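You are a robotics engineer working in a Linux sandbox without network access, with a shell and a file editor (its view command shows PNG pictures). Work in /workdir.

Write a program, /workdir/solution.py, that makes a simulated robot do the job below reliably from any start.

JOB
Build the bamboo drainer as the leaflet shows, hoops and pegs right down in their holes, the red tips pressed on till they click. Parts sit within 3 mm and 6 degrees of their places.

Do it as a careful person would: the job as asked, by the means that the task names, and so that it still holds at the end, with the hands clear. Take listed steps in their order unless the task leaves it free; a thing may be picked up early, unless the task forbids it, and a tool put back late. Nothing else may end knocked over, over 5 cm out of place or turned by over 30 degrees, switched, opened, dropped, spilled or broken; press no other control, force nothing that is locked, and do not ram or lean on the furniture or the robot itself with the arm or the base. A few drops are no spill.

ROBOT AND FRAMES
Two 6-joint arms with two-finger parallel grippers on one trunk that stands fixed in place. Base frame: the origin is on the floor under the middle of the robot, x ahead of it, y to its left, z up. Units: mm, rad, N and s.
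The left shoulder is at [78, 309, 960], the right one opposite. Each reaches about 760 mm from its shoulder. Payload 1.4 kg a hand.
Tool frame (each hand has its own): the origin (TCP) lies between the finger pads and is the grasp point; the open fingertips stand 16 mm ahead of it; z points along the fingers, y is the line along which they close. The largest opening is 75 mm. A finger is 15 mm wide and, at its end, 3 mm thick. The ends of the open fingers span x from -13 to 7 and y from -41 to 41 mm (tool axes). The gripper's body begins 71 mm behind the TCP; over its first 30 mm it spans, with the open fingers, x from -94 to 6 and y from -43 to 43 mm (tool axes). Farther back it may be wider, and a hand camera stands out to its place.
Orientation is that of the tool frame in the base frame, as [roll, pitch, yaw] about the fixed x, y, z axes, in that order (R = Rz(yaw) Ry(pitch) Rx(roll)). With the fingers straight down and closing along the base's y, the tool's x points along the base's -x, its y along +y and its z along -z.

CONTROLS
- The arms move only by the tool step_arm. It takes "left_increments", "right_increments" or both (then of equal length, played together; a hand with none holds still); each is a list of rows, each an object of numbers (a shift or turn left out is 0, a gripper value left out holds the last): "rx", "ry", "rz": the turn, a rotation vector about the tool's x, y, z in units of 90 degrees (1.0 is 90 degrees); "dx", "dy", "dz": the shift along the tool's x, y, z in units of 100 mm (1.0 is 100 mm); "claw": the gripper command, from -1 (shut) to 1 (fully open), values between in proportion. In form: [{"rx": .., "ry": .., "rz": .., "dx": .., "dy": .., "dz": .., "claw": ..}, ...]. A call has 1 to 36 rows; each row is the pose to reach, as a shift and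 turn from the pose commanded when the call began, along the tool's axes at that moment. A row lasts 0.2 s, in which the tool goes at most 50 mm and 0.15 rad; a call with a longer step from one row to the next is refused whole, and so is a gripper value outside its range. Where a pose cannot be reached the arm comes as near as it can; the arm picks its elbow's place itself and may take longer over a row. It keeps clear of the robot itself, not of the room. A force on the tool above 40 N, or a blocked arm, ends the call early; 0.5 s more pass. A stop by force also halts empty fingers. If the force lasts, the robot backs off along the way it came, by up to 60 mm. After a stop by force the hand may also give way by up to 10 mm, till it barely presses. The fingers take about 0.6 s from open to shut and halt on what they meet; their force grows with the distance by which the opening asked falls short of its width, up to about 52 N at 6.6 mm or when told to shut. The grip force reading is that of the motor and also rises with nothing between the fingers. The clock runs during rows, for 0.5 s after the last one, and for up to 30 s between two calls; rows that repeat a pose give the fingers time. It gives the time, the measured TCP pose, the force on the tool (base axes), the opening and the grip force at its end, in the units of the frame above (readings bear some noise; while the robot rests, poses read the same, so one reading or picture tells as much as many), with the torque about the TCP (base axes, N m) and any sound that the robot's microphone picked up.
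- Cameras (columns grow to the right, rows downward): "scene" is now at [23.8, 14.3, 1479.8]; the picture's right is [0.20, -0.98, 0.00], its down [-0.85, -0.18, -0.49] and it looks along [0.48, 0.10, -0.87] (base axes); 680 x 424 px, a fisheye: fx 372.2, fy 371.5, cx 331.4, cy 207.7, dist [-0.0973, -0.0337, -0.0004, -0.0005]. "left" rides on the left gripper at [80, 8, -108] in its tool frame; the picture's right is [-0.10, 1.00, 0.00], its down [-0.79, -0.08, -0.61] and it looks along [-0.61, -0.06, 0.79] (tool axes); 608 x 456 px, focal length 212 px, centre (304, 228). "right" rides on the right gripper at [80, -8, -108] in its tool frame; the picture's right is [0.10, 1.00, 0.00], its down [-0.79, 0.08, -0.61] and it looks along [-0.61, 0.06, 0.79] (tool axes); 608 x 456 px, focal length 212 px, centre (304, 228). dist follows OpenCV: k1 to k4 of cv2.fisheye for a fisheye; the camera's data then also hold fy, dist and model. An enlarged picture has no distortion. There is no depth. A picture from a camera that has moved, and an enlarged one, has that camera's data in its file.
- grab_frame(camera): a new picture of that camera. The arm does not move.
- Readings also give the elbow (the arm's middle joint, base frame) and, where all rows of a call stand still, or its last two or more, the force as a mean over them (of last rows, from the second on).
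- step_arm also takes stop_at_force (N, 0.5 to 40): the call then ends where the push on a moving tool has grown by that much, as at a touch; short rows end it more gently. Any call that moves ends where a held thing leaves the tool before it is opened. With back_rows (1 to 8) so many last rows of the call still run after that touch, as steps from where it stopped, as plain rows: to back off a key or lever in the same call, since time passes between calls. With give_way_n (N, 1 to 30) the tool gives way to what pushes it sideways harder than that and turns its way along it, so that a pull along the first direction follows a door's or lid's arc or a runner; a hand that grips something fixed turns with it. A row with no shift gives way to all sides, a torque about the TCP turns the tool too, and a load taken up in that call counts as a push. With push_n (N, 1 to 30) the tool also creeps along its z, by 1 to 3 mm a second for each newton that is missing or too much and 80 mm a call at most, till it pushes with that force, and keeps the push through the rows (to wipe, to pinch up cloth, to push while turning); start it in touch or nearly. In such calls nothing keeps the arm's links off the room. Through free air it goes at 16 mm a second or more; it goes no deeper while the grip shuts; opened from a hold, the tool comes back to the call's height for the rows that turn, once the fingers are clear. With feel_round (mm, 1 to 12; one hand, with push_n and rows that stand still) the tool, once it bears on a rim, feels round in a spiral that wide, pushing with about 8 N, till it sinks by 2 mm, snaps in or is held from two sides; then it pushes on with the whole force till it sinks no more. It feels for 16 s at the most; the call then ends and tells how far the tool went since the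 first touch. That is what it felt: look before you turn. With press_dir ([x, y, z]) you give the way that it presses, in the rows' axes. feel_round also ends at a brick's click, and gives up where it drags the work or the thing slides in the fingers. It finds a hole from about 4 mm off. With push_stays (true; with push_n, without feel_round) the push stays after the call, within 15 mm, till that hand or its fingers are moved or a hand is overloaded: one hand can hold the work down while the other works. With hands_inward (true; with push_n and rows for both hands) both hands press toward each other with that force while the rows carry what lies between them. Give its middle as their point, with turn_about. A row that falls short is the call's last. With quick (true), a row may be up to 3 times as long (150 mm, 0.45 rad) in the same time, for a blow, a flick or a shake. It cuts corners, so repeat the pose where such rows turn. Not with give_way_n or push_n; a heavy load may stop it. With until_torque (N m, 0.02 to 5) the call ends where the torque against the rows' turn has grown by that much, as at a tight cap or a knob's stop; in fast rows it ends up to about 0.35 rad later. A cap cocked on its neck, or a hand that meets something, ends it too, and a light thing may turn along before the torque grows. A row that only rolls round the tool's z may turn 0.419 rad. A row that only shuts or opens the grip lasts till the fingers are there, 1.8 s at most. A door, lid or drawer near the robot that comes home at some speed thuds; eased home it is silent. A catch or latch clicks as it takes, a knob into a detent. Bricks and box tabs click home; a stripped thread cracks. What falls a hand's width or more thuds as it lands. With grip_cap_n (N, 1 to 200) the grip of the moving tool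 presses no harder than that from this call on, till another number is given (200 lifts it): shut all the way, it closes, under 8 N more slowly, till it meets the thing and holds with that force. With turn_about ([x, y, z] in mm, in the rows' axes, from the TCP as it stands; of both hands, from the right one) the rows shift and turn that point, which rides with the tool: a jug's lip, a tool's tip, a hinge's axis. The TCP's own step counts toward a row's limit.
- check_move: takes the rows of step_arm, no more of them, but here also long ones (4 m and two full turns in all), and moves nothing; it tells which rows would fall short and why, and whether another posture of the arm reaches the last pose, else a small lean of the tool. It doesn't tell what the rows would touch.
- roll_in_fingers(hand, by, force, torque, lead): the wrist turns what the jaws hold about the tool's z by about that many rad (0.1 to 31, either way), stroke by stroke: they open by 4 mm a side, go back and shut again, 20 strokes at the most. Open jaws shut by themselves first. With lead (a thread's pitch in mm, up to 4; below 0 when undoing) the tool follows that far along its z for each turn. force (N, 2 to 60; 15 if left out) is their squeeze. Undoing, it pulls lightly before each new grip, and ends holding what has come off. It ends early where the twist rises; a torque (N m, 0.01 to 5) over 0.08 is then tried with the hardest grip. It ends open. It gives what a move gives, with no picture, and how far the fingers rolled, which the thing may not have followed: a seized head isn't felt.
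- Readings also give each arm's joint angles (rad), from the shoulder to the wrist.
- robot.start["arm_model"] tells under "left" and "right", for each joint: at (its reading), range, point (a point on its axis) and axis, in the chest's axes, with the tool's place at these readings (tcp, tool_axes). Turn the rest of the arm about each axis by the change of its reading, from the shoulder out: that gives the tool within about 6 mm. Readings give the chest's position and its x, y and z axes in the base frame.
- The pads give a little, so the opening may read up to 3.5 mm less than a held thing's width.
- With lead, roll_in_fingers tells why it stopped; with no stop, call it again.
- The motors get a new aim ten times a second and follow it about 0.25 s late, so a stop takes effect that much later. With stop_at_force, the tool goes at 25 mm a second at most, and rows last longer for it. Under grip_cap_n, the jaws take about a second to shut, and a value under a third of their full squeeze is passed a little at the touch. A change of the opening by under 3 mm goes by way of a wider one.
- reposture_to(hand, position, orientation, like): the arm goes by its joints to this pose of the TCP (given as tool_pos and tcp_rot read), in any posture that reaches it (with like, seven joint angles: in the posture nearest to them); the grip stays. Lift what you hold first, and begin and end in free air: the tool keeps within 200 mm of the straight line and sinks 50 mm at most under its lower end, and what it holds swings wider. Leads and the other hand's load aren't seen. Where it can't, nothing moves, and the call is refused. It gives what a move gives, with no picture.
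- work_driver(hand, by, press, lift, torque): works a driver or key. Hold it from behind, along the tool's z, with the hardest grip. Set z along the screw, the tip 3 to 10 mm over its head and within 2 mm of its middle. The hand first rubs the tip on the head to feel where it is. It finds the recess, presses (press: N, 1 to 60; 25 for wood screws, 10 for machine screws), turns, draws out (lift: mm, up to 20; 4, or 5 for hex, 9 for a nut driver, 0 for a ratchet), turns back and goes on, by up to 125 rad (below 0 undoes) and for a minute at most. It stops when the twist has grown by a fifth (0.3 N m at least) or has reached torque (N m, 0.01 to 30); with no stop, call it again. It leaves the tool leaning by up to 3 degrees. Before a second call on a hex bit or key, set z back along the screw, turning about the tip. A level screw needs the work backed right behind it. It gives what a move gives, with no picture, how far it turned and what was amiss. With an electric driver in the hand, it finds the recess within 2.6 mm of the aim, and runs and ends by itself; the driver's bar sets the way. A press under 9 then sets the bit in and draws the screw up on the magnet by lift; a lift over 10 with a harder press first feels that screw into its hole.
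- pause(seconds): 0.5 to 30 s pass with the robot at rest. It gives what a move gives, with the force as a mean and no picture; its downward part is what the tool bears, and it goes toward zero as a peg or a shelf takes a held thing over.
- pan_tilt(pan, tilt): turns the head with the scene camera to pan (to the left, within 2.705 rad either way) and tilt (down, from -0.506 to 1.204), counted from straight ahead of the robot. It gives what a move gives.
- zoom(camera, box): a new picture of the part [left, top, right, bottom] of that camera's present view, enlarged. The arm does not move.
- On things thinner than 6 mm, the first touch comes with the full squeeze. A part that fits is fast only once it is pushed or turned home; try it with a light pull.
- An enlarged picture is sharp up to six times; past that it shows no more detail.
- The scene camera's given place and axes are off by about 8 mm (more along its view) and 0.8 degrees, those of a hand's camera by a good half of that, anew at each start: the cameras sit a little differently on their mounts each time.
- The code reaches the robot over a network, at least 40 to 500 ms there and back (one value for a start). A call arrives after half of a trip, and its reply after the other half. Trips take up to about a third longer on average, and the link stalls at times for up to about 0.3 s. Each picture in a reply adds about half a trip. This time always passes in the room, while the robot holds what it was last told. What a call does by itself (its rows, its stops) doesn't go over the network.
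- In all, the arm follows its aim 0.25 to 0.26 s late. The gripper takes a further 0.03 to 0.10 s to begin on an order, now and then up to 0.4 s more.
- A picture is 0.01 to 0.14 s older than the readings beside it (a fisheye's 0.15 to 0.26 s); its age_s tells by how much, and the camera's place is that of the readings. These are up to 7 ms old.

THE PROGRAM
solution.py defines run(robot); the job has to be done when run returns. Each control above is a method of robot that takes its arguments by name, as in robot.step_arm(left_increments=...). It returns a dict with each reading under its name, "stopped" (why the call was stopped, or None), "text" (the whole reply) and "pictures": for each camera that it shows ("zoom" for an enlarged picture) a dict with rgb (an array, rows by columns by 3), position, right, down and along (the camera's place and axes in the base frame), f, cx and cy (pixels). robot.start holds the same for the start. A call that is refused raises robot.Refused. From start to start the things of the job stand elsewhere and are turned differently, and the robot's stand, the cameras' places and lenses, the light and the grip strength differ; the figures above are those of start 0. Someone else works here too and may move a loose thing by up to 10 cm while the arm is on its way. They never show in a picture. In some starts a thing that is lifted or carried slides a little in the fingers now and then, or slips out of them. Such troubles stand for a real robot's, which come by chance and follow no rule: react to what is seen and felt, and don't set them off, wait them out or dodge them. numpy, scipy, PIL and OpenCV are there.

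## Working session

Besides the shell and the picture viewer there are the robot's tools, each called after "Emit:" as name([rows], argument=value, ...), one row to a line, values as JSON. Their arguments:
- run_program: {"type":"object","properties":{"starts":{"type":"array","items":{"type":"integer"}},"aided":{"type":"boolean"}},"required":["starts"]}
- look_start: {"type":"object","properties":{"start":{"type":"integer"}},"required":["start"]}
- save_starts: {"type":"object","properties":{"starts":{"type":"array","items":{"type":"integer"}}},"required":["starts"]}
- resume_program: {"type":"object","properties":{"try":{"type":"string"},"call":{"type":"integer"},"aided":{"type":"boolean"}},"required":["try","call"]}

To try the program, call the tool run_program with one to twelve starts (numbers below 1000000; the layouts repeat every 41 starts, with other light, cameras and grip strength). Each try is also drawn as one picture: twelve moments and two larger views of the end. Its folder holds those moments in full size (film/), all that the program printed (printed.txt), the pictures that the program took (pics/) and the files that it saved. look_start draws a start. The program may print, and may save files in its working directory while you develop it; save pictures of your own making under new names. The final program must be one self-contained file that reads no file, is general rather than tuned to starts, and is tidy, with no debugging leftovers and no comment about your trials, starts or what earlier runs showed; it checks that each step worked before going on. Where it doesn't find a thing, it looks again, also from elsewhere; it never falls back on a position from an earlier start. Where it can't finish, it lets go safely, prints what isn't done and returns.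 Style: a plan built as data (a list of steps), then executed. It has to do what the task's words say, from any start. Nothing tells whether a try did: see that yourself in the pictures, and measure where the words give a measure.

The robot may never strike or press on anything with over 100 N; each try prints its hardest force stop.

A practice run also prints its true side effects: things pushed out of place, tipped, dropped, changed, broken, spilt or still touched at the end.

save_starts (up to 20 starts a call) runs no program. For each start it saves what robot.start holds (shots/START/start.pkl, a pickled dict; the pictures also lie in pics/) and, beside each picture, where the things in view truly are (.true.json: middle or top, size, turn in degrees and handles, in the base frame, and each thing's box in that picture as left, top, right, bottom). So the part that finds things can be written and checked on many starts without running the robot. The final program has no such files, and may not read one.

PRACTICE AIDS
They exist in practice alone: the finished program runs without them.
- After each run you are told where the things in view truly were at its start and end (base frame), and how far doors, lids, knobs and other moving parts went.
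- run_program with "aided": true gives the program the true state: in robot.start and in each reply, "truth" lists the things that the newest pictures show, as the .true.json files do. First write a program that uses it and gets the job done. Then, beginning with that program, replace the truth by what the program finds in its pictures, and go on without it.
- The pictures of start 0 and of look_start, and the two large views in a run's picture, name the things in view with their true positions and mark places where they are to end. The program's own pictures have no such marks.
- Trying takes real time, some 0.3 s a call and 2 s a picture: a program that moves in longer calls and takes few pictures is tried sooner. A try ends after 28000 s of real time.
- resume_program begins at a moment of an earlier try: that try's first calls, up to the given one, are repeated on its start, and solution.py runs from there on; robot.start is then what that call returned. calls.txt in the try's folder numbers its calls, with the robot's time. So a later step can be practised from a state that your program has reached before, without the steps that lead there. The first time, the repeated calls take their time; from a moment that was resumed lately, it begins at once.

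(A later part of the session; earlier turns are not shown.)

Emit:
run_program(starts=[69,151,176,206,208,210,212,214,219,222,225,229], aided=true)

```text
start 69: the program ran to its end; ended at 1325 s after 798 calls; force stops 0; side effects: none; picture: runs/037_start69/film.png
truly, at the start (base frame, mm): drainer base middle [537.0, 43.0, 758.0], turned 173.0 degrees; tall plate hoop middle [483.0, 299.0, 801.0], turned -91.0 degrees; tall plate hoop middle [480.0, 211.0, 801.0], turned -91.0 degrees; low plate hoop middle [484.0, 343.0, 783.0], turned -91.0 degrees; low plate hoop middle [481.0, 255.0, 783.0], turned -91.0 degrees; cutlery cup middle [609.0, 318.0, 805.0], turned -101.0 degrees; cup divider middle [616.0, 229.0, 815.0], turned -91.0 degrees; long cup peg middle [625.0, -300.0, 810.0], turned -111.0 degrees; long cup peg middle [600.0, -366.0, 810.0], turned -111.0 degrees; short cup peg middle [564.0, -277.0, 790.0], turned -111.0 degrees; short cup peg middle [539.0, -342.0, 790.0], turned -111.0 degrees; peg tip middle [528.0, -273.0, 770.0], turned 61.0 degrees; peg tip middle [455.0, -235.0, 770.0], turned 69.0 degrees; peg tip middle [430.0, -301.0, 770.0], turned 69.0 degrees; peg packing middle [533.0, -303.0, 750.0], turned -111.0 degrees; hoop packing middle [542.0, 276.0, 750.0], turned -91.0 degrees
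truly, at the end (base frame, mm): drainer base middle [537.0, 43.0, 758.0], turned 173.0 degrees; tall plate hoop middle [642.0, 30.0, 805.0], turned 173.0 degrees; tall plate hoop middle [673.0, 26.0, 805.0], turned -7.0 degrees; low plate hoop middle [610.0, 34.0, 787.0], turned 173.0 degrees; low plate hoop middle [578.0, 38.0, 787.0], turned 173.0 degrees; cutlery cup middle [413.0, 56.0, 810.0], turned -135.0 degrees; cup divider middle [414.0, 55.0, 824.0], turned -97.0 degrees; long cup peg middle [459.0, 0.0, 814.0], turned -71.0 degrees; long cup peg middle [526.0, -8.0, 814.0], turned -72.0 degrees; short cup peg middle [538.0, 91.0, 794.0], turned -63.0 degrees; short cup peg middle [471.0, 100.0, 794.0], turned -41.0 degrees; peg tip middle [538.0, 91.0, 843.0], turned 124.0 degrees; peg tip middle [471.0, 100.0, 843.0], turned 158.0 degrees; peg tip middle [526.0, -8.0, 883.0], turned 48.0 degrees; peg tip middle [459.0, 0.0, 883.0], turned 134.0 degrees
The drainer is built.

start 151: the program ran to its end; ended at 1637 s after 920 calls; force stops 0; side effects: none; picture: runs/037_start151/film.png
truly, at the start (base frame, mm): drainer base middle [537.0, 43.0, 758.0], turned 173.0 degrees; tall plate hoop middle [483.0, 299.0, 801.0], turned -91.0 degrees; tall plate hoop middle [480.0, 211.0, 801.0], turned -91.0 degrees; low plate hoop middle [484.0, 343.0, 783.0], turned -91.0 degrees; low plate hoop middle [481.0, 255.0, 783.0], turned -91.0 degrees; cutlery cup middle [609.0, 318.0, 805.0], turned -101.0 degrees; cup divider middle [616.0, 229.0, 815.0], turned -91.0 degrees; long cup peg middle [625.0, -300.0, 810.0], turned -111.0 degrees; long cup peg middle [600.0, -366.0, 810.0], turned -111.0 degrees; short cup peg middle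 [564.0, -277.0, 790.0], turned -111.0 degrees; short cup peg middle [539.0, -342.0, 790.0], turned -111.0 degrees; peg tip middle [528.0, -273.0, 770.0], turned 61.0 degrees; peg tip middle [479.0, -319.0, 770.0], turned 69.0 degrees; peg tip middle [455.0, -235.0, 770.0], turned 69.0 degrees; peg tip middle [430.0, -301.0, 770.0], turned 69.0 degrees; peg packing middle [533.0, -303.0, 750.0], turned -111.0 degrees
truly, at the end (base frame, mm): drainer base middle [537.0, 43.0, 758.0], turned 173.0 degrees; tall plate hoop middle [644.0, 30.0, 805.0], turned 173.0 degrees; tall plate hoop middle [674.0, 26.0, 805.0], turned -7.0 degrees; low plate hoop middle [612.0, 34.0, 787.0], turned 173.0 degrees; low plate hoop middle [578.0, 38.0, 787.0], turned 173.0 degrees; cutlery cup middle [413.0, 56.0, 810.0], turned -132.0 degrees; cup divider middle [414.0, 55.0, 824.0], turned -98.0 degrees; long cup peg middle [459.0, 0.0, 814.0], turned -72.0 degrees; long cup peg middle [525.0, -8.0, 814.0], turned -72.0 degrees; short cup peg middle [538.0, 91.0, 794.0], turned -57.0 degrees; short cup peg middle [471.0, 100.0, 794.0], turned -42.0 degrees; peg tip middle [538.0, 91.0, 843.0], turned 120.0 degrees; peg tip middle [471.0, 100.0, 843.0], turned 157.0 degrees; peg tip middle [525.0, -8.0, 883.0], turned 47.0 degrees; peg tip middle [459.0, 0.0, 883.0], turned 157.0 degrees
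The drainer is built.

start 176: the program ran to its end; ended at 1306 s after 716 calls; force stops 0; side effects: none; picture: runs/037_start176/film.png
truly, at the start (base frame, mm): drainer base middle [529.0, -75.0, 758.0], turned 99.0 degrees; tall plate hoop middle [421.0, 264.0, 801.0], turned -87.0 degrees; tall plate hoop middle [426.0, 176.0, 801.0], turned -87.0 degrees; low plate hoop middle [419.0, 308.0, 783.0], turned -87.0 degrees; low plate hoop middle [424.0, 220.0, 783.0], turned -87.0 degrees; cutlery cup middle [522.0, 305.0, 805.0], turned 53.0 degrees; cup divider middle [560.0, 204.0, 815.0], turned -87.0 degrees; long cup peg middle [571.0, -370.0, 810.0], turned -95.0 degrees; long cup peg middle [565.0, -440.0, 810.0], turned -95.0 degrees; short cup peg middle [506.0, -364.0, 790.0], turned -95.0 degrees; short cup peg middle [500.0, -434.0, 790.0], turned -95.0 degrees; peg tip middle [441.0, -358.0, 770.0], turned 85.0 degrees; peg tip middle [438.0, -442.0, 770.0], turned 66.0 degrees; peg tip middle [390.0, -353.0, 770.0], turned 85.0 degrees; peg tip middle [383.0, -423.0, 770.0], turned 85.0 degrees; hoop packing middle [482.0, 245.0, 750.0], turned -87.0 degrees
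truly, at the end (base frame, mm): drainer base middle [529.0, -75.0, 758.0], turned 99.0 degrees; tall plate hoop middle [552.0, -211.0, 805.0], turned -81.0 degrees; tall plate hoop middle [546.0, -180.0, 805.0], turned -81.0 degrees; low plate hoop middle [536.0, -117.0, 787.0], turned -81.0 degrees; low plate hoop middle [541.0, -148.0, 787.0], turned -81.0 degrees; cutlery cup middle [506.0, 47.0, 810.0], turned 170.0 degrees; cup divider middle [506.0, 47.0, 824.0], turned -81.0 degrees; long cup peg middle [466.0, -12.0, 814.0], turned -56.0 degrees; long cup peg middle [477.0, -79.0, 814.0], turned -41.0 degrees; short cup peg middle [576.0, -62.0, 794.0], turned -32.0 degrees; short cup peg middle [564.0, 4.0, 794.0], turned -47.0 degrees; peg tip middle [576.0, -62.0, 843.0], turned 70.0 degrees; peg tip middle [564.0, 4.0, 843.0], turned 95.0 degrees; peg tip middle [466.0, -12.0, 883.0], turned 100.0 degrees; peg tip middle [477.0, -79.0, 883.0], turned 100.0 degrees
The drainer is built.

start 206: the program ran to its end; ended at 1290 s after 787 calls; force stops 0; side effects: none; picture: runs/037_start206/film.png
truly, at the start (base frame, mm): drainer base middle [487.0, -4.0, 758.0], turned 42.0 degrees; tall plate hoop middle [435.0, 306.0, 801.0], turned -87.0 degrees; tall plate hoop middle [440.0, 218.0, 801.0], turned -87.0 degrees; low plate hoop middle [433.0, 350.0, 783.0], turned -87.0 degrees; low plate hoop middle [437.0, 262.0, 783.0], turned -87.0 degrees; cutlery cup middle [596.0, 329.0, 805.0], turned 62.0 degrees; cup divider middle [573.0, 246.0, 815.0], turned -87.0 degrees; long cup peg middle [569.0, -325.0, 810.0], turned -101.0 degrees; long cup peg middle [556.0, -394.0, 810.0], turned -101.0 degrees; short cup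 peg middle [505.0, -313.0, 790.0], turned -101.0 degrees; short cup peg middle [492.0, -382.0, 790.0], turned -101.0 degrees; peg tip middle [469.0, -283.0, 770.0], turned 114.0 degrees; peg tip middle [428.0, -389.0, 770.0], turned -98.0 degrees; peg tip middle [426.0, -291.0, 770.0], turned 16.0 degrees; peg tip middle [377.0, -360.0, 770.0], turned 79.0 degrees; peg packing middle [479.0, -343.0, 750.0], turned -101.0 degrees
truly, at the end (base frame, mm): drainer base middle [487.0, -4.0, 758.0], turned 42.0 degrees; tall plate hoop middle [384.0, -96.0, 805.0], turned -138.0 degrees; tall plate hoop middle [408.0, -75.0, 805.0], turned -138.0 degrees; low plate hoop middle [456.0, -32.0, 787.0], turned -138.0 degrees; low plate hoop middle [432.0, -53.0, 787.0], turned -138.0 degrees; cutlery cup middle [579.0, 80.0, 810.0], turned 55.0 degrees; cup divider middle [579.0, 79.0, 824.0], turned -138.0 degrees; long cup peg middle [456.0, 39.0, 814.0], turned -59.0 degrees; long cup peg middle [506.0, 83.0, 814.0], turned -62.0 degrees; short cup peg middle [523.0, -36.0, 794.0], turned 82.0 degrees; short cup peg middle [573.0, 8.0, 794.0], turned -65.0 degrees; peg tip middle [506.0, 83.0, 883.0], turned 116.0 degrees; peg tip middle [573.0, 8.0, 843.0], turned 8.0 degrees; peg tip middle [523.0, -36.0, 843.0], turned 103.0 degrees; peg tip middle [456.0, 39.0, 883.0], turned -165.0 degrees
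The drainer is built.

start 208: the program ran to its end; ended at 1434 s after 758 calls; force stops 0; side effects: none; picture: runs/037_start208/film.png
truly, at the start (base frame, mm): drainer base middle [485.0, -19.0, 758.0], turned -108.0 degrees; tall plate hoop middle [384.0, 311.0, 801.0], turned -86.0 degrees; tall plate hoop middle [391.0, 224.0, 801.0], turned -86.0 degrees; low plate hoop middle [381.0, 355.0, 783.0], turned -86.0 degrees; low plate hoop middle [387.0, 267.0, 783.0], turned -86.0 degrees; cutlery cup middle [547.0, 326.0, 805.0], turned -176.0 degrees; cup divider middle [524.0, 255.0, 815.0], turned -86.0 degrees; long cup peg middle [546.0, -301.0, 810.0], turned -90.0 degrees; long cup peg middle [547.0, -371.0, 810.0], turned -90.0 degrees; short cup peg middle [481.0, -301.0, 790.0], turned -90.0 degrees; short cup peg middle [482.0, -371.0, 790.0], turned -90.0 degrees; peg tip middle [416.0, -301.0, 770.0], turned 90.0 degrees; peg tip middle [417.0, -371.0, 770.0], turned 90.0 degrees; peg tip middle [364.0, -302.0, 770.0], turned 90.0 degrees; peg tip middle [382.0, -366.0, 770.0], turned 63.0 degrees; hoop packing middle [445.0, 294.0, 750.0], turned -86.0 degrees
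truly, at the end (base frame, mm): drainer base middle [485.0, -19.0, 758.0], turned -108.0 degrees; tall plate hoop middle [527.0, 113.0, 805.0], turned -108.0 degrees; tall plate hoop middle [518.0, 82.0, 805.0], turned -108.0 degrees; low plate hoop middle [498.0, 21.0, 787.0], turned -108.0 degrees; low plate hoop middle [508.0, 52.0, 787.0], turned -108.0 degrees; cutlery cup middle [450.0, -138.0, 810.0], turned 101.0 degrees; cup divider middle [450.0, -138.0, 824.0], turned -108.0 degrees; long cup peg middle [534.0, -39.0, 814.0], turned -63.0 degrees; long cup peg middle [513.0, -103.0, 814.0], turned -59.0 degrees; short cup peg middle [438.0, -8.0, 794.0], turned -39.0 degrees; short cup peg middle [418.0, -73.0, 794.0], turned 142.0 degrees; peg tip middle [534.0, -39.0, 883.0], turned 72.0 degrees; peg tip middle [438.0, -8.0, 843.0], turned -146.0 degrees; peg tip middle [513.0, -103.0, 883.0], turned 142.0 degrees; peg tip middle [418.0, -73.0, 843.0], turned -81.0 degrees
The drainer is built.

start 210: the program ran to its end; ended at 1556 s after 756 calls; force stops 0; side effects: none; picture: runs/037_start210/film.png
truly, at the start (base frame, mm): drainer base middle [422.0, 27.0, 758.0], turned -23.0 degrees; tall plate hoop middle [358.0, 356.0, 801.0], turned -75.0 degrees; tall plate hoop middle [380.0, 271.0, 801.0], turned -75.0 degrees; low plate hoop middle [346.0, 399.0, 783.0], turned -75.0 degrees; low plate hoop middle [369.0, 314.0, 783.0], turned -75.0 degrees; cutlery cup middle [438.0, 421.0, 805.0], turned 111.0 degrees; cup divider middle [505.0, 326.0, 815.0], turned -75.0 degrees; long cup peg middle [484.0, -258.0, 810.0], turned -85.0 degrees; long cup peg middle [489.0, -328.0, 810.0], turned -85.0 degrees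; short cup peg middle [419.0, -263.0, 790.0], turned -85.0 degrees; short cup peg middle [425.0, -333.0, 790.0], turned -85.0 degrees; peg tip middle [339.0, -239.0, 770.0], turned 110.0 degrees; peg tip middle [360.0, -338.0, 770.0], turned 95.0 degrees; peg tip middle [289.0, -266.0, 770.0], turned 94.0 degrees; peg tip middle [308.0, -342.0, 770.0], turned 95.0 degrees; hoop packing middle [421.0, 350.0, 750.0], turned -75.0 degrees
truly, at the end (base frame, mm): drainer base middle [422.0, 28.0, 758.0], turned -23.0 degrees; tall plate hoop middle [324.0, 70.0, 805.0], turned 157.0 degrees; tall plate hoop middle [295.0, 82.0, 805.0], turned 157.0 degrees; low plate hoop middle [383.0, 44.0, 787.0], turned 157.0 degrees; low plate hoop middle [354.0, 57.0, 787.0], turned 157.0 degrees; cutlery cup middle [537.0, -20.0, 810.0], turned 20.0 degrees; cup divider middle [537.0, -21.0, 824.0], turned -113.0 degrees; long cup peg middle [447.0, 73.0, 814.0], turned -48.0 degrees; long cup peg middle [509.0, 47.0, 814.0], turned -56.0 degrees; short cup peg middle [469.0, -45.0, 794.0], turned -38.0 degrees; short cup peg middle [407.0, -19.0, 794.0], turned -103.0 degrees; peg tip middle [447.0, 73.0, 883.0], turned 77.0 degrees; peg tip middle [509.0, 47.0, 883.0], turned -157.0 degrees; peg tip middle [407.0, -19.0, 843.0], turned -149.0 degrees; peg tip middle [469.0, -45.0, 843.0], turned -19.0 degrees
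The drainer is built.

start 212: the program ran to its end; ended at 1292 s after 745 calls; force stops 0; side effects: none; picture: runs/037_start212/film.png
truly, at the start (base frame, mm): drainer base middle [499.0, 0.0, 758.0], turned -93.0 degrees; tall plate hoop middle [387.0, 317.0, 801.0], turned -91.0 degrees; tall plate hoop middle [386.0, 229.0, 801.0], turned -91.0 degrees; low plate hoop middle [388.0, 361.0, 783.0], turned -91.0 degrees; low plate hoop middle [387.0, 273.0, 783.0], turned -91.0 degrees; cutlery cup middle [523.0, 338.0, 805.0], turned -91.0 degrees; cup divider middle [491.0, 257.0, 815.0], turned 34.0 degrees; long cup peg middle [502.0, -264.0, 810.0], turned -91.0 degrees; long cup peg middle [501.0, -334.0, 810.0], turned -91.0 degrees; short cup peg middle [437.0, -264.0, 790.0], turned -91.0 degrees; short cup peg middle [436.0, -334.0, 790.0], turned -91.0 degrees; peg tip middle [385.0, -247.0, 770.0], turned 115.0 degrees; peg tip middle [398.0, -333.0, 770.0], turned -4.0 degrees; peg tip middle [320.0, -263.0, 770.0], turned 89.0 degrees; peg tip middle [319.0, -333.0, 770.0], turned 89.0 degrees; hoop packing middle [447.0, 294.0, 750.0], turned -91.0 degrees
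truly, at the end (base frame, mm): drainer base middle [499.0, 0.0, 758.0], turned -93.0 degrees; tall plate hoop middle [505.0, 139.0, 805.0], turned -93.0 degrees; tall plate hoop middle [504.0, 106.0, 805.0], turned -93.0 degrees; low plate hoop middle [501.0, 42.0, 787.0], turned -93.0 degrees; low plate hoop middle [503.0, 74.0, 787.0], turned -93.0 degrees; cutlery cup middle [496.0, -124.0, 810.0], turned -164.0 degrees; cup divider middle [495.0, -124.0, 824.0], turned -3.0 degrees; long cup peg middle [548.0, -74.0, 814.0], turned -53.0 degrees; long cup peg middle [551.0, -7.0, 814.0], turned -42.0 degrees; short cup peg middle [451.0, -2.0, 794.0], turned -33.0 degrees; short cup peg middle [448.0, -69.0, 794.0], turned 13.0 degrees; peg tip middle [548.0, -74.0, 883.0], turned -169.0 degrees; peg tip middle [551.0, -7.0, 883.0], turned -27.0 degrees; peg tip middle [451.0, -2.0, 843.0], turned 180.0 degrees; peg tip middle [448.0, -69.0, 843.0], turned -144.0 degrees
The drainer is built.

start 214: the program ran to its end; ended at 1387 s after 707 calls; force stops 0; side effects: none; picture: runs/037_start214/film.png
truly, at the start (base frame, mm): drainer base middle [430.0, -61.0, 758.0], turned -7.0 degrees; tall plate hoop middle [375.0, 230.0, 801.0], turned -105.0 degrees; tall plate hoop middle [353.0, 145.0, 801.0], turned -105.0 degrees; low plate hoop middle [386.0, 272.0, 783.0], turned -105.0 degrees; low plate hoop middle [364.0, 187.0, 783.0], turned -105.0 degrees; cutlery cup middle [520.0, 213.0, 805.0], turned -60.0 degrees; cup divider middle [467.0, 112.0, 815.0], turned -156.0 degrees; long cup peg middle [486.0, -287.0, 810.0], turned -83.0 degrees; long cup peg middle [494.0, -356.0, 810.0], turned -83.0 degrees; short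 cup peg middle [422.0, -295.0, 790.0], turned -83.0 degrees; short cup peg middle [430.0, -364.0, 790.0], turned -83.0 degrees; peg tip middle [385.0, -297.0, 770.0], turned -180.0 degrees; peg tip middle [365.0, -372.0, 770.0], turned 97.0 degrees; peg tip middle [305.0, -309.0, 770.0], turned 97.0 degrees; peg tip middle [314.0, -378.0, 770.0], turned 97.0 degrees; peg packing middle [406.0, -332.0, 750.0], turned -83.0 degrees
truly, at the end (base frame, mm): drainer base middle [430.0, -61.0, 758.0], turned -7.0 degrees; tall plate hoop middle [324.0, -48.0, 805.0], turned 173.0 degrees; tall plate hoop middle [293.0, -43.0, 805.0], turned 173.0 degrees; low plate hoop middle [388.0, -56.0, 787.0], turned 173.0 degrees; low plate hoop middle [356.0, -52.0, 787.0], turned 173.0 degrees; cutlery cup middle [553.0, -75.0, 810.0], turned -56.0 degrees; cup divider middle [554.0, -76.0, 824.0], turned 172.0 degrees; long cup peg middle [508.0, -19.0, 814.0], turned -46.0 degrees; long cup peg middle [441.0, -10.0, 814.0], turned 168.0 degrees; short cup peg middle [428.0, -109.0, 794.0], turned -113.0 degrees; short cup peg middle [495.0, -118.0, 794.0], turned -71.0 degrees; peg tip middle [508.0, -19.0, 883.0], turned -81.0 degrees; peg tip middle [495.0, -118.0, 843.0], turned -40.0 degrees; peg tip middle [428.0, -110.0, 843.0], turned 25.0 degrees; peg tip middle [441.0, -10.0, 883.0], turned 116.0 degrees
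The drainer is built.

start 219: the program ran to its end; ended at 1524 s after 848 calls; force stops 0; side effects: none; picture: runs/037_start219/film.png
truly, at the start (base frame, mm): drainer base middle [561.0, -21.0, 758.0], turned 97.0 degrees; tall plate hoop middle [524.0, 306.0, 801.0], turned -92.0 degrees; tall plate hoop middle [521.0, 218.0, 801.0], turned -92.0 degrees; low plate hoop middle [525.0, 350.0, 783.0], turned -92.0 degrees; low plate hoop middle [522.0, 262.0, 783.0], turned -92.0 degrees; cutlery cup middle [679.0, 343.0, 805.0], turned 91.0 degrees; cup divider middle [640.0, 264.0, 815.0], turned -60.0 degrees; long cup peg middle [601.0, -299.0, 810.0], turned -79.0 degrees; long cup peg middle [614.0, -368.0, 810.0], turned -79.0 degrees; short cup peg middle [537.0, -312.0, 790.0], turned -79.0 degrees; short cup peg middle [551.0, -380.0, 790.0], turned -79.0 degrees; peg tip middle [500.0, -405.0, 770.0], turned -126.0 degrees; peg tip middle [436.0, -404.0, 770.0], turned 101.0 degrees; peg packing middle [524.0, -350.0, 750.0], turned -79.0 degrees
truly, at the end (base frame, mm): drainer base middle [561.0, -21.0, 758.0], turned 97.0 degrees; tall plate hoop middle [578.0, -158.0, 805.0], turned -83.0 degrees; tall plate hoop middle [574.0, -125.0, 805.0], turned -83.0 degrees; low plate hoop middle [566.0, -62.0, 787.0], turned -83.0 degrees; low plate hoop middle [570.0, -94.0, 787.0], turned -83.0 degrees; cutlery cup middle [543.0, 102.0, 810.0], turned 74.0 degrees; cup divider middle [545.0, 101.0, 824.0], turned -83.0 degrees; long cup peg middle [500.0, 44.0, 814.0], turned -45.0 degrees; long cup peg middle [509.0, -22.0, 814.0], turned -39.0 degrees; short cup peg middle [608.0, -10.0, 794.0], turned -3.0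 degrees; short cup peg middle [599.0, 57.0, 794.0], turned -40.0 degrees; peg tip middle [608.0, -10.0, 843.0], turned -77.0 degrees; peg tip middle [599.0, 57.0, 843.0], turned -93.0 degrees; peg tip middle [509.0, -22.0, 883.0], turned 83.0 degrees; peg tip middle [500.0, 44.0, 883.0], turned 104.0 degrees
The drainer is built.

start 222: the program ran to its end; ended at 1378 s after 769 calls; force stops 0; side effects: none; picture: runs/037_start222/film.png
truly, at the start (base frame, mm): drainer base middle [479.0, -111.0, 758.0], turned -91.0 degrees; tall plate hoop middle [419.0, 209.0, 801.0], turned -80.0 degrees; tall plate hoop middle [434.0, 122.0, 801.0], turned -80.0 degrees; low plate hoop middle [411.0, 252.0, 783.0], turned -80.0 degrees; low plate hoop middle [427.0, 166.0, 783.0], turned -80.0 degrees; cutlery cup middle [522.0, 226.0, 805.0], turned 29.0 degrees; cup divider middle [581.0, 141.0, 815.0], turned -81.0 degrees; long cup peg middle [545.0, -412.0, 810.0], turned -90.0 degrees; long cup peg middle [545.0, -482.0, 810.0], turned -90.0 degrees; short cup peg middle [480.0, -412.0, 790.0], turned -90.0 degrees; short cup peg middle [480.0, -482.0, 790.0], turned -90.0 degrees; peg tip middle [415.0, -411.0, 770.0], turned 90.0 degrees; peg tip middle [415.0, -481.0, 770.0], turned 90.0 degrees; peg tip middle [363.0, -411.0, 770.0], turned 90.0 degrees; peg tip middle [363.0, -481.0, 770.0], turned 90.0 degrees; peg packing middle [460.0, -446.0, 750.0], turned -90.0 degrees
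truly, at the end (base frame, mm): drainer base middle [479.0, -111.0, 758.0], turned -91.0 degrees; tall plate hoop middle [480.0, -5.0, 805.0], turned -91.0 degrees; tall plate hoop middle [481.0, 29.0, 805.0], turned -91.0 degrees; low plate hoop middle [480.0, -37.0, 787.0], turned -91.0 degrees; low plate hoop middle [479.0, -69.0, 787.0], turned -91.0 degrees; cutlery cup middle [478.0, -235.0, 810.0], turned 19.0 degrees; cup divider middle [478.0, -235.0, 824.0], turned -91.0 degrees; long cup peg middle [531.0, -116.0, 814.0], turned -52.0 degrees; long cup peg middle [529.0, -183.0, 814.0], turned -61.0 degrees; short cup peg middle [431.0, -115.0, 794.0], turned 169.0 degrees; short cup peg middle [430.0, -182.0, 794.0], turned 109.0 degrees; peg tip middle [431.0, -115.0, 844.0], turned -51.0 degrees; peg tip middle [430.0, -182.0, 843.0], turned 149.0 degrees; peg tip middle [531.0, -116.0, 883.0], turned -65.0 degrees; peg tip middle [529.0, -183.0, 883.0], turned 110.0 degrees
The drainer is built.

start 225: the program ran to its end; ended at 888 s after 473 calls; force stops 0; side effects: none; picture: runs/037_start225/film.png
truly, at the start (base frame, mm): drainer base middle [566.0, -57.0, 758.0], turned -89.0 degrees; tall plate hoop middle [449.0, 257.0, 801.0], turned -76.0 degrees; tall plate hoop middle [470.0, 172.0, 801.0], turned -76.0 degrees; low plate hoop middle [438.0, 300.0, 783.0], turned -76.0 degrees; low plate hoop middle [459.0, 215.0, 783.0], turned -76.0 degrees; cutlery cup middle [606.0, 301.0, 805.0], turned -159.0 degrees; cup divider middle [596.0, 225.0, 815.0], turned -76.0 degrees; long cup peg middle [591.0, -302.0, 810.0], turned -78.0 degrees; long cup peg middle [605.0, -371.0, 810.0], turned -78.0 degrees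; short cup peg middle [527.0, -315.0, 790.0], turned -78.0 degrees; short cup peg middle [542.0, -384.0, 790.0], turned -78.0 degrees; peg tip middle [507.0, -385.0, 770.0], turned 75.0 degrees; peg tip middle [433.0, -417.0, 770.0], turned -41.0 degrees; peg packing middle [515.0, -354.0, 750.0], turned -78.0 degrees; hoop packing middle [512.0, 251.0, 750.0], turned -76.0 degrees
truly, at the end (base frame, mm): drainer base middle [566.0, -57.0, 758.0], turned -89.0 degrees; tall plate hoop middle [562.0, 81.0, 805.0], turned -89.0 degrees; tall plate hoop middle [563.0, 49.0, 805.0], turned -89.0 degrees; low plate hoop middle [564.0, 17.0, 787.0], turned -89.0 degrees; low plate hoop middle [565.0, -15.0, 787.0], turned -89.0 degrees; cutlery cup middle [605.0, 301.0, 805.0], turned -159.0 degrees; cup divider middle [596.0, 225.0, 815.0], turned -76.0 degrees; long cup peg middle [591.0, -302.0, 810.0], turned -78.0 degrees; long cup peg middle [605.0, -371.0, 810.0], turned -78.0 degrees; short cup peg middle [527.0, -315.0, 790.0], turned -78.0 degrees; short cup peg middle [542.0, -384.0, 790.0], turned -78.0 degrees; peg tip middle [507.0, -385.0, 770.0], turned 75.0 degrees; peg tip middle [433.0, -417.0, 770.0], turned -41.0 degrees
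Once more: the hand does not see the low hoop where it was.
Once more: the hand does not see the low hoop where it was.
Once more: the hand does not see the low hoop where it was.
Once more: the hand does not see the low hoop where it was.
Once more: neither hand can bring the low hoop to its place.
Once more: neither hand can bring the low hoop to its place.
Once more: neither hand can bring the low hoop to its place.
Stopped: the low hoop could not be fitted.
Not done: step 3, a low hoop.
Not done: step 4, a cup.
Not done: step 5, a divider.
Not done: step 6, a long peg.
Not done: step 6, a long peg.
Not done: step 7, a short peg.
Not done: step 7, a short peg.
Not done: step 8, a red tip.
Not done: step 8, a red tip.
Not done: step 8, a red tip.
Not done: step 8, a red tip.

start 229: the program ran to its end; ended at 1354 s after 692 calls; force stops 0; side effects: none; picture: runs/037_start229/film.png
truly, at the start (base frame, mm): drainer base middle [418.0, -52.0, 758.0], turned -1.0 degrees; tall plate hoop middle [422.0, 293.0, 801.0], turned -91.0 degrees; tall plate hoop middle [420.0, 205.0, 801.0], turned -91.0 degrees; low plate hoop middle [423.0, 337.0, 783.0], turned -91.0 degrees; low plate hoop middle [421.0, 249.0, 783.0], turned -91.0 degrees; cutlery cup middle [558.0, 313.0, 805.0], turned -91.0 degrees; cup divider middle [568.0, 204.0, 815.0], turned -50.0 degrees; long cup peg middle [519.0, -303.0, 810.0], turned -85.0 degrees; long cup peg middle [525.0, -373.0, 810.0], turned -85.0 degrees; short cup peg middle [455.0, -309.0, 790.0], turned -85.0 degrees; short cup peg middle [460.0, -379.0, 790.0], turned -85.0 degrees; peg tip middle [390.0, -314.0, 770.0], turned 95.0 degrees; peg tip middle [396.0, -384.0, 770.0], turned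 95.0 degrees; peg tip middle [338.0, -319.0, 770.0], turned 95.0 degrees; peg tip middle [344.0, -388.0, 770.0], turned 95.0 degrees; hoop packing middle [482.0, 270.0, 750.0], turned -91.0 degrees
truly, at the end (base frame, mm): drainer base middle [418.0, -52.0, 758.0], turned -1.0 degrees; tall plate hoop middle [311.0, -51.0, 805.0], turned 179.0 degrees; tall plate hoop middle [280.0, -50.0, 805.0], turned 179.0 degrees; low plate hoop middle [375.0, -51.0, 787.0], turned 179.0 degrees; low plate hoop middle [343.0, -51.0, 787.0], turned 179.0 degrees; cutlery cup middle [542.0, -52.0, 810.0], turned -126.0 degrees; cup divider middle [543.0, -53.0, 824.0], turned -91.0 degrees; long cup peg middle [490.0, 0.0, 814.0], turned -45.0 degrees; long cup peg middle [423.0, 0.0, 814.0], turned 174.0 degrees; short cup peg middle [422.0, -100.0, 794.0], turned -52.0 degrees; short cup peg middle [489.0, -101.0, 794.0], turned -61.0 degrees; peg tip middle [423.0, 0.0, 883.0], turned 74.0 degrees; peg tip middle [490.0, 0.0, 883.0], turned 85.0 degrees; peg tip middle [489.0, -101.0, 843.0], turned -50.0 degrees; peg tip middle [422.0, -100.0, 843.0], turned 116.0 degrees
The drainer is built.
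```

```bash
cd /workdir; grep -n "TAKE\|FIT\|Trouble\|SEEN\|NOT SHOWN\|SEARCH\|UPRIGHT\|WHOLE" runs/037_start225/trace.txt | cut -c1-150 | tail -60
```

```text
3: 85 TAKE tall hoop [478 172 788] lean 36 left 
10: 96 FIT [-106.2 0.0 -18.0] base [0.0 0.0 1.0]
46:127  SEEN tall hoop [-0.0 -0.1 0.2][-0.7 0.4 -0.2]
51:131  SEEN tall hoop [-0.0 -0.1 -0.2][0.1 0.0 0.0]
53:137 TAKE tall hoop [455 257 788] lean 28 left 
60:147 FIT [-138.2 0.0 -18.0] base [0.0 0.0 1.0]
126:208  SEEN tall hoop [-0.2 -0.3 -0.2][0.3 0.2 0.0]
131:212  SEEN tall hoop [-0.1 -0.3 -0.4][0.3 -0.1 0.1]
132:218 TAKE low hoop [467 214 771] lean 33 left 
140:234 FIT [-42.1 0.0 -18.0] base [0.0 0.0 1.0]
195:289  SEEN low hoop [0.0 0.0 0.4][-0.2 0.1 -0.1]
200:293  SEEN low hoop [-0.0 0.1 0.3][0.1 0.2 -0.0]
201:299 TAKE low hoop [444 299 771] lean 42 left 
209:312 FIT [-74.2 0.0 -18.0] base [0.0 0.0 1.0]
273:375  SEEN low hoop [-0.1 -0.0 0.1][-0.6 0.4 -0.4]
278:379  SEEN low hoop [-0.0 0.2 0.3][-0.1 0.1 -0.3]
279:384  NOT SHOWN low hoop [575 19 735]
280:384  NOT SHOWN low hoop [575 19 735]
281:385  SEARCH low hoop 130.0 Bench [552 18 805][-1.0 -0.0 -0.2]
282:385 TAKE low hoop [552 18 805] lean 66 right TUMBLED [-1.0 -0.0 -0.2]
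285:390  retreat Trouble: the hand does not see the low hoop where it was
286:399  SEARCH low hoop 130.0 Arm [424 60 778][-0.4 -0.9 0.0]
287:407  SEARCH low hoop 130.0 Bench [549 18 805][-1.0 -0.0 -0.3]
288:407 TAKE low hoop [549 18 805] lean 60 right TUMBLED [-1.0 -0.0 -0.3]
291:411  WHOLE True
293:413  retreat Trouble: the hand does not see the low hoop where it was
294:422  SEARCH low hoop 130.0 Arm [407 50 775][-0.4 -0.9 -0.0]
297:430  SEARCH low hoop 130.0 Bench [535 17 812][0.9 0.0 0.5]
298:430 TAKE low hoop [535 17 812] lean 25 right TUMBLED [0.9 0.0 0.5]
301:433  WHOLE False
302:433  retreat Trouble: the hand does not see the low hoop where it was
303:442  SEARCH low hoop 130.0 Arm False
304:447 TAKE low hoop [536 18 812] lean 26 right TUMBLED [0.8 0.1 0.5]
307:450  WHOLE False
308:450  retreat Trouble: the hand does not see the low hoop where it was
309:459  SEARCH low hoop 130.0 Arm [604 61 771][1.0 0.1 0.2]
310:465  SEARCH low hoop 130.0 Bench [548 18 813][-0.5 -0.0 -0.9]
311:465  retreat Trouble: neither hand can bring the low hoop to its place
312:468  retreat Trouble: neither hand can bring the low hoop to its place
313:471  retreat Trouble: neither hand can bring the low hoop to its place
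314:474  retreat Trouble: the low hoop could not be fitted
```

```bash
cd /workdir; cat dev/survey.py
```

```text
# ---------------------------------------------------------------- finding things

class Trouble(Exception):
    """A step did not go as it should."""


# A colour's range of (r - g) / (r + g) and of (g - b) / (g + b).
TINTS = {'red': ((0.27, 1.0), (-0.3, 0.4)), 'grey': ((-0.1, 0.1), (-0.12, 0.13)),
         'bamboo': ((0.07, 0.33), (0.2, 0.6))}
TABLE_GUESS = 220.0    # about how far the table lies under the shoulders
HEAD_POSES = ((0.0, 0.8), (0.25, 0.9), (-0.25, 0.9))    # pan and tilt
SHARP_ENOUGH = 1150.0  # focal length (px)
ASTRAY = 10.0          # so far beside or under its seat a part has missed it
SHOWN = 0.58           # the share of its edges that tells that a part is there
SLANTS = 12            # how many directions of edges are told apart
CHANCE = np.random.default_rng(0)
SEARCH_AREAS, SEARCH_REACH = ((470, 330), (470, -330), (470, 0)), 240.0    # ahead of the chest and to its left


def around(points, margin):
    """The points, each shifted by the margin along every axis, both ways."""
    return (np.asarray(points, float)[:, None] + margin * np.vstack([np.eye(3), -np.eye(3)])).reshape(-1, 3)


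def base_from_holes(view, level):
    """The pose of the bare base, lying about level at about that height, from the pattern of its holes."""
    spots = dark_spots(view)
    on_board = view.on_level(spots[:, :2], level)
    area = spots[:, 2] * (np.linalg.norm(on_board - view.T[:3, 3], axis=1) / view.f) ** 2
    keep = (area > 6) & (area < 130)
    if keep.sum() < 8:
        return None
    pixels, seen, pattern = spots[keep, :2], on_board[keep] @ [1, 1j, 0], HOLES @ [1, 1j, 0]
    guesses = []
    for a, b in ((0, 7), (1, 6), (6, 11), (7, 9), (8, 11), (9, 10)):
        turn = (seen[:, None] - seen) / (pattern[a] - pattern[b])
        for i, j in np.argwhere(np.abs(np.abs(turn) - 1) < 0.25):
            middle = seen[i] - turn[i, j] * pattern[a]
            miss = np.abs((middle + turn[i, j] * pattern)[:, None] - seen)
            guesses.append((np.minimum(miss.min(1), 14).sum(), miss.argmin(1), miss.min(1) < 12,
                            upright([middle.real, middle.imag, level], np.angle(turn[i, j]))))
    for _, nearest, found, T in sorted(guesses, key=lambda guess: guess[0])[:6]:
        for tolerance in (6.0, 3.0, 1.5, 1.0):
            if found.sum() < 5:
                break
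            nudge = least_squares(lambda x: (view.project(carry(nudged(T, x), HOLES[found]))
                                             - pixels[nearest[found]]).ravel(), np.zeros(6), loss='soft_l1').x
            T = nudged(T, nudge)
            miss = np.linalg.norm(view.project(carry(T, HOLES))[:, None] - pixels, axis=2)
            nearest, found = miss.argmin(1), miss.min(1) < tolerance
        if found.sum() >= 9 and T[2, 2] > 0.95:
            return T
    return None


def tint_masks(view):
    light, red, yellow = cv2.split(view.tones)
    green = light + (yellow - red) / 3
    shares = np.dstack([red / (2 * green + red + 6), yellow / (2 * green - yellow + 6)])
    return {name: cv2.dilate(cv2.inRange(shares, *zip(*ranges)), np.ones((5, 5), np.uint8)) > 0
            for name, ranges in TINTS.items()}


def edge_maps(view):
    """For each slant, how clearly an edge lies across it at or beside each pixel."""
    across, down = (cv2.Sobel(view.tones, cv2.CV_32F, *order) / 8 for order in ((1, 0), (0, 1)))
    whole, faint = (across ** 2 + down ** 2).sum(2), 1.5 * FAINT_EDGE * (view.tones[..., 0] + 12)
    parts = [((np.cos(a) * across + np.sin(a) * down) ** 2).sum(2) for a in np.arange(SLANTS) * np.pi / SLANTS]
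    return np.array([cv2.dilate(((part / (whole + 1e-6)) ** 6 * part / (part + faint ** 2)).astype(np.float32),
                                np.ones((3, 3), np.uint8)) for part in parts])


def at_pixels(view, pixels):
    """The index of the pixels in a map of the picture."""
    return tuple(np.moveaxis(np.clip(pixels, 0, view.size - 1).astype(int), -1, 0)[::-1])


def slant_of(normals):
    """Which of the edge maps goes with these normals."""
    return np.round(np.arctan2(normals[..., 1], normals[..., 0]) * SLANTS / np.pi).astype(int) % SLANTS


def few_best(ratings, poses, point, count):
    """The best poses, with their ratings, that differ in where the point lies or in how they are tilted."""
    chosen = []
    for i in np.argsort(-np.array(ratings)):
        if len(chosen) < count and all(np.linalg.norm(carry(poses[i], point) - carry(T, point)) > 12
                                       or poses[i][:3, 2] @ T[:3, 2] < 0.95 for _, T in chosen):
            chosen.append((ratings[i], poses[i]))
    return chosen


def standing_poses(view, free, thing, spots):
    """The few poses, upright at one of the spots, at which the free pixels best show its outline and colours."""
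    tints, edges = {name: mask & free for name, mask in tint_masks(view).items()}, edge_maps(view) * free
    solids, probes, headings, middle = thing.whole(), thing.probes(), thing.headings(), spots.mean(0)
    ratings, poses = [], []
    for T in headings:
        near, misses = spots, np.zeros(len(spots))
        for tint, point in probes:
            misses += ~tints[tint][at_pixels(view, view.project(carry(T, point) + near))]
            near, misses = near[misses <= len(probes) / 4], misses[misses <= len(probes) / 4]
        points, _, normals, _ = view.outline(Body(solids, shifted(T, middle)), apart=5.0)
        for count, kept in ((24, 300), (120, 30)):
            some = np.linspace(0, len(points) - 1, min(len(points), count)).astype(int)
            index = at_pixels(view, view.project(points[some] - middle + near[:, None]))
            rating = edges[(slant_of(normals[some]), *index)].sum(1) / max(len(some), 1)
            best = np.argsort(-rating)[:kept * (1 + 10 // len(headings))]
            near, rating = near[best], rating[best]
        ratings, poses = ratings + list(rating), poses + list(shifted(T, near))
    return few_best(ratings, poses, np.zeros(3), 4)


def fallen_poses(view, free, new, kind, spots, ground):
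    """The few poses, at any tilt on the ground by the spots, at which the free and new pixels best show its edges.
    Many chance poses are shaken, ever less widely, and the better ones kept."""
    eye, middle, edges = view.T[:3, 3], kind.height / 2 * UP, edge_maps(view) * (free & new)
    wires = np.vstack([np.c_[carry(solid.T, each[:, :3]), each[:, 3:6] @ solid.T[:3, :3].T, each[:, 6]]
                       for solid in kind.solids for each in [solid.wires(kind.height / 10)]])
    spots = spots[edges.max(0)[at_pixels(view, view.project(spots))] > 0.5]
    if not len(spots):
        return []

    def rested(T):
        for _ in range(2):
            ray = carry(T, middle) - eye
            T = shifted(T, -ray * (lowest(kind.solids, T, ground) / ray[:, 2])[:, None])
        return T

    def rated(T, gains):
        points, tangents = carry(T, wires[:, :3]), wires[:, 3:6] @ np.swapaxes(T[:, :3, :3], 1, 2)
        across = np.cross(tangents, unit(points - eye))
        pixels = view.project(points + wires[:, 6:] * unit(across))
        gain = gains[(slant_of((view.project(points + tangents) - view.project(points))[..., ::-1] * [1, -1]),
                      *at_pixels(view, pixels))]
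        edge_on = 1 - np.abs((T[:, :3, 0] * unit(T[:, :3, 3] - eye)).sum(1)) if len(kind.feet) > 1 else 0.0
        return (gain * view.inside(pixels) * np.linalg.norm(across, axis=2)).mean(1) * (1 - edge_on ** 4 / 2)

    turns, scale = Rotation.random(8000, CHANCE).as_matrix(), view.f / np.linalg.norm(spots.mean(0) - eye)
    anchors = frame(None, -CHANCE.choice(wires[:, :3], len(turns)))
    poses = rested(frame(turns, CHANCE.choice(spots, len(turns))) @ anchors)
    for blur in 0.06 * kind.height, 0.03 * kind.height, 0.015 * kind.height, 0.5:
        width = np.ones((int(2 * blur * scale) | 1,) * 2, np.uint8)
        gains = np.array([cv2.GaussianBlur(cv2.dilate(each, width), (0, 0), blur * scale) - 0.3 * free
                          for each in edges])
        ratings = rated(poses, gains)
        for _ in range(8):
            shakes = CHANCE.normal(size=(len(poses), 6)) * blur * np.repeat([1.0, 3.0 / kind.height], 3)
            others = rested(nudged(poses @ frame(None, middle), shakes) @ frame(None, -middle))
            rivals = rated(others, gains)
            poses, ratings = np.where((rivals > ratings)[:, None, None], others, poses), np.maximum(rivals, ratings)
            best = np.argsort(-ratings)[:int(0.9 * len(poses))]
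            poses, ratings = poses[best], ratings[best]
    return [(rating, T) for rating, T in few_best(ratings, poses, middle, 6) if rating > 0.15]


# A pose in the frame of the board that holds the part there, or in the bench's if it is loose.
Place = namedtuple('Place', 'pose holder')


class Thing:
    """Something on the table.  Its pose is given in its holder's frame, if it has a holder."""

    def __init__(self, kind, pose=None, holder=None):
        self.kind, self.pose, self.holder, self.contents = kind, pose, None, []
        self.last_spots, self.niches = [], []    # if it is lost: where it was, and where it may have dropped in
        self.is_fitted = self.may_lie = False
        self.put(pose, holder)
        for part, *spot in kind.slots:
            Thing(part, upright(spot), self)

    def put(self, pose, holder=None):
        if self.holder:
            self.holder.contents.remove(self)
        self.pose, self.holder = pose, holder
        if holder:
            holder.contents.append(self)

    @property
    def T(self):
        return self.holder.T @ self.pose if self.holder else self.pose

    @property
    def place(self):
        return Place(self.pose, self.holder)

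    @property
    def middle(self):
        return carry(self.T, self.kind.height / 2 * UP)

    def parts_at(self, pose, kind=None):
        """Those of its contents, or of one kind among them, that stand in line with the pose."""
        return [part for part in self.contents
                if kind in (None, part.kind) and np.linalg.norm((part.pose - pose)[:2, 3]) < ASTRAY]

    def headings(self):
        """Its upright poses at the origin, turned all round, 5 mm apart at its ends."""
        radius = np.linalg.norm(Body(self.whole(), np.eye(4)).balls()[:, :2], axis=1).max()
        step = 1.0 if self.kind.turns == ROUND else 5.0 / max(radius, 20.0)
        return upright([0, 0, 0], np.arange(0, 2 * np.pi / self.kind.turns, step))

    def whole(self):
        """Its solids and those of its contents."""
        return self.kind.solids + [solid for part in self.contents for solid in placed(part.kind.solids, part.pose)]

    def probes(self):
        return [(self.kind.tint, point) for point in self.kind.probes] + [
            (part.kind.tint, carry(part.pose, point)) for part in self.contents for point in part.kind.probes]


class Bench:
    """The things on the table as the scene camera sees them.  It keeps still and fixes the frame of all poses."""

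    def __init__(self, robot):
        self.robot, self.chest = robot, np.array(robot.start['chest position'])
        for pan, tilt in HEAD_POSES:
            robot.pan_tilt(pan=pan, tilt=tilt)
            robot.pause(seconds=0.5)
            self.lens = robot.grab_frame(camera='scene')['pictures']['scene']
            self.camera, self.views, self.first_views = told_pose(self.lens), [], []
            self.base = Thing(BASE, self.find_bare_base())
            if self.base.pose is not None:
                break
        else:
            raise Trouble('the base is nowhere to be seen')
        self.table = self.base.T[2, 3] - BOARD_THICKNESS
        self.boards = [self.base] + [Thing(kind) for kind in PACKINGS]
        self.parts = [part for board in self.boards for part in board.contents] + [Thing(kind) for kind in LOOSE_PARTS]
        self.lifted, self.failed = None, []    # the part in a hand; tool poses at which the present step went wrong

    @property
    def things(self):
        """What stands on its own."""
        return self.boards + [part for part in self.parts if not part.holder and part is not self.lifted]

    def view(self, points, margin):
        """An enlarged picture of the points; one taken since the last review serves if it is about as sharp."""
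        lens, points = self.lens, around(points, margin)
        for view in self.views:
            pixels = view.project(points)
            if view.inside(pixels, -10).all() and (view.f > SHARP_ENOUGH or np.ptp(pixels, axis=0).max() > 400):
                return view
        seen = carry(inv(self.camera), points)
        K = np.array([[lens['f'], 0, lens['cx']], [0, lens['fy'], lens['cy']], [0, 0, 1]])
        pixels = cv2.fisheye.distortPoints((seen[:, :2] / seen[:, 2:])[None], K, np.array(lens['dist'], float))[0]
        size = lens['rgb'].shape[1::-1]
        self.views.append(View(enlarged(self.robot, 'scene', pixels, size, (size[0], size[0])), self.camera))
        return self.views[-1]

    def find_bare_base(self):
        """The base's pose, or None.  Its level top corrects the camera's tilt."""
        level = self.chest[2] - TABLE_GUESS + BOARD_THICKNESS
        for ahead, aside in ((450, 0), (450, 250), (450, -250), (650, 0), (300, 0)):
            T = base_from_holes(self.view([[self.chest[0] + ahead, self.chest[1] + aside, level]], 290), level)
            self.views = []
            T = T if T is None else base_from_holes(self.view(carry(T, HOLES), 25), T[2, 3])
            self.views = []
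            if T is not None:
                eye = frame(None, self.camera[:3, 3])
                levelling = nudged(eye, np.r_[0, 0, 0, np.cross(T[:3, 2], UP)]) @ inv(eye)
                self.camera, T = levelling @ self.camera, levelling @ T
                return upright(T[:3, 3], yaw_of(T))
        return None

    def bodies(self, but=()):
        """What is known to stand on the table, piece by piece."""
        return [Body(piece.kind.solids, piece.T) for thing in self.things if thing.pose is not None
                for piece in [thing] + thing.contents if piece not in but]

    def sighting(self, thing, T, eye):
        """The pose near T at which the eye sees the thing, or None; and how much of the picture speaks for it."""
        body, is_level = Body(thing.whole(), T), T[2, 2] > 0.9999
        likely = doubt((2.5, 2.5, 0.3), (0.05, 0.05, 2.0)) if is_level else doubt((2.5, 2.5, 1.5), 4.0)
        view = eye.view(body.balls()[:, :3], 15.0)
        fit = align(view, body, self.bodies([thing] + thing.contents) + eye.in_the_way(), own_axes(T, likely),
                    thing.kind.height / 2 * UP, tries=30 if is_level else 100)
        if fit.support < (0.7 if thing.kind.height and stands(T) else 0.55):
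            return None, 0.0
        T = nudged(T, gap(T, fit.T) * [1, 1, 1, 0, 0, 1]) if is_level else fit.T
        return T, (fit.support - (0.45 if is_level else 0.5)) * fit.count / view.f

    @staticmethod
    def in_the_way():
        return []

    def ground(self, points):
        """The height of what lies under the points: the table, the base or a packing."""
        heights = np.full(points.shape[:-1], self.table)
        for board in self.boards:
            if board.pose is not None:
                over = np.abs(carry(inv(board.T), points)[..., :2]) < board.kind.solids[0].corners[-1, :2]
                heights[over[..., 0] & over[..., 1]] = board.T[2, 3]
        return heights

    def search(self, thing, middles, reach, eye):
        """The pose at which the eye sees the thing within reach of these points, or None."""
        kind, line, standing, fallen = thing.kind, np.arange(-reach, reach, 2.5), [], []
        for x, y in middles:
            view = eye.view([[x, y, self.table], [x, y, self.table + 80]], reach + 70)
            free = ~view.covered(self.bodies([thing] + thing.contents))
            spots = np.stack(np.meshgrid(x + line, y + line, self.table), -1).reshape(-1, 3)
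            spots[:, 2] = self.ground(spots) if kind.height else self.table - kind.solids[0].corners[0, 2]
            if kind in LOOSE_PARTS or not kind.height:
                standing += standing_poses(view, free, thing, spots)
            if thing.may_lie:
                new = view.changed_since(self.first_views) if eye is self else tint_masks(view)[kind.tint]
                boards = [Body([box(*board.kind.solids[0].corners[[0, -1]].T, 'all')], board.T)
                          for board in self.boards if board.pose is not None]
                fallen += fallen_poses(view, free & ~view.edged(boards), new, kind, spots, self.ground)
        standing, fallen = ([T for _, T in sorted(rated, key=lambda pair: -pair[0])[:6]]
                            for rated in (standing, fallen))
        guesses = standing + fallen + [T @ frame(FINGERS_DOWN, kind.height * UP) for T in fallen[:2]]
        return max((self.sighting(thing, T, eye) for T in guesses), key=lambda found: found[1], default=[None])[0]

    def shows(self, part, T):
        """Whether the part is seen at that pose, give or take the play of a seat."""
        body = Body(part.kind.solids, T)
        return align(self.view(body.balls()[:, :3], 15.0), body, self.bodies([part]), doubt(1.0, 1.5),
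                     part.kind.height / 2 * UP, tries=30).support > SHOWN

    def find(self, thing):
        for pose, holder in thing.niches:
            is_open = holder.pose is not None and not holder.parts_at(pose, thing.kind)
            if is_open and self.shows(thing, holder.T @ pose):
                return thing.put(pose, holder)
        for middles, reach in ((thing.last_spots, 130.0), (self.chest[:2] + SEARCH_AREAS, SEARCH_REACH)):
            if thing.pose is None:
                thing.put(self.search(thing, middles, reach, self))
        if thing.pose is None and thing.last_spots and thing.kind.height and not thing.may_lie:
            thing.may_lie = True
            self.find(thing)

    def review(self):
        """Brings all poses up to date.  What is seen nowhere has the pose None."""
        self.views = []
        for thing in self.things:
            if thing.pose is not None and thing.probes():
                thing.last_spots, thing.niches = [thing.middle[:2]], []
                thing.put(self.sighting(thing, thing.pose, self)[0])
        if self.base.pose is None:
            self.find(self.base)
        if self.base.pose is None:
            raise Trouble('the base is nowhere to be seen')
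        for part in [part for part in self.base.contents if not self.shows(part, part.T)]:
            self.lose(part, part.middle, [part.place])
        for thing in self.things:
            if thing.pose is None and thing.probes():
                self.find(thing)
        self.first_views = self.first_views or list(self.views)

    def lift(self, part):
        self.lifted, part.is_fitted = part, False
        part.put(None)

    def lose(self, part, spot, niches):
        """Takes in that the part has got away at that spot, perhaps into one of the niches."""
        self.lifted = None if part is self.lifted else self.lifted
        part.last_spots, part.niches, part.may_lie = [spot[:2]], niches, True
        part.put(None)

    def site(self, arm, part, place, care=USUAL_CARE):
        """The site for taking the part from that place, or for putting it there."""
        kind, (pose, holder) = part.kind, place
        T = holder.T @ pose if holder else pose
        pegs = holder.parts_at(pose) if holder and kind is TIP else []
        is_on_table = not holder and lowest(kind.solids, T) < self.table + PACKING_THICKNESS / 2
        obstacles = [Body([RING], self.base.T)] + self.bodies(pegs + [part] + ([] if is_on_table else self.boards))
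        return Site(arm.model, kind, T, kind.travel if holder else 0.0, obstacles, self.ground, self.failed, care)

    def stopovers(self, part):
        """Places in which the part could be left for a while: empty slots, and clear spots on the boards."""
        kind, others = part.kind, np.vstack([body.balls() for body in self.bodies(self.boards + [part])]
                                            + [Body([RING], self.base.T).balls()])
        boards = [board for board in self.boards if board.pose is not None]
        slots = [Place(upright(spot), board) for board in boards for owner, *spot in board.kind.slots
                 if owner.feet == kind.feet and owner.width == kind.width and not board.parts_at(upright(spot))]
        rests = [np.eye(4)] * (kind in LOOSE_PARTS) + [
            upright([0, 0, 0], yaw) @ kind.lying for yaw in np.radians(np.arange(0, 360, 45))]
        grid = np.stack(np.meshgrid(*[np.linspace(-1, 1, 9)] * 2, 0.0), -1).reshape(-1, 3)
        places = slots
        for rest in rests:
            for board in sorted(boards, key=lambda board: np.linalg.norm(board.T[:3, 3] - part.middle)):
                poses = shifted(rest, carry(board.T, grid * board.kind.solids[0].corners[-1]))
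                room = clearance(kind.solids, poses, others, 80.0)
                points = carry(inv(board.T) @ poses, Body(kind.solids, np.eye(4)).balls()[:, :3])
                edge = (board.kind.solids[0].corners[-1] - np.abs(points))[..., :2].min((1, 2))
                merit = np.minimum(room, 3 * edge)
                places += [Place(poses[merit.argmax()], None)] * int(merit.max() > 25)
        return places

    def ceiling(self):
        """A height that is clear of everything on the table."""
        return highest(self.bodies()) + HEADROOM
```

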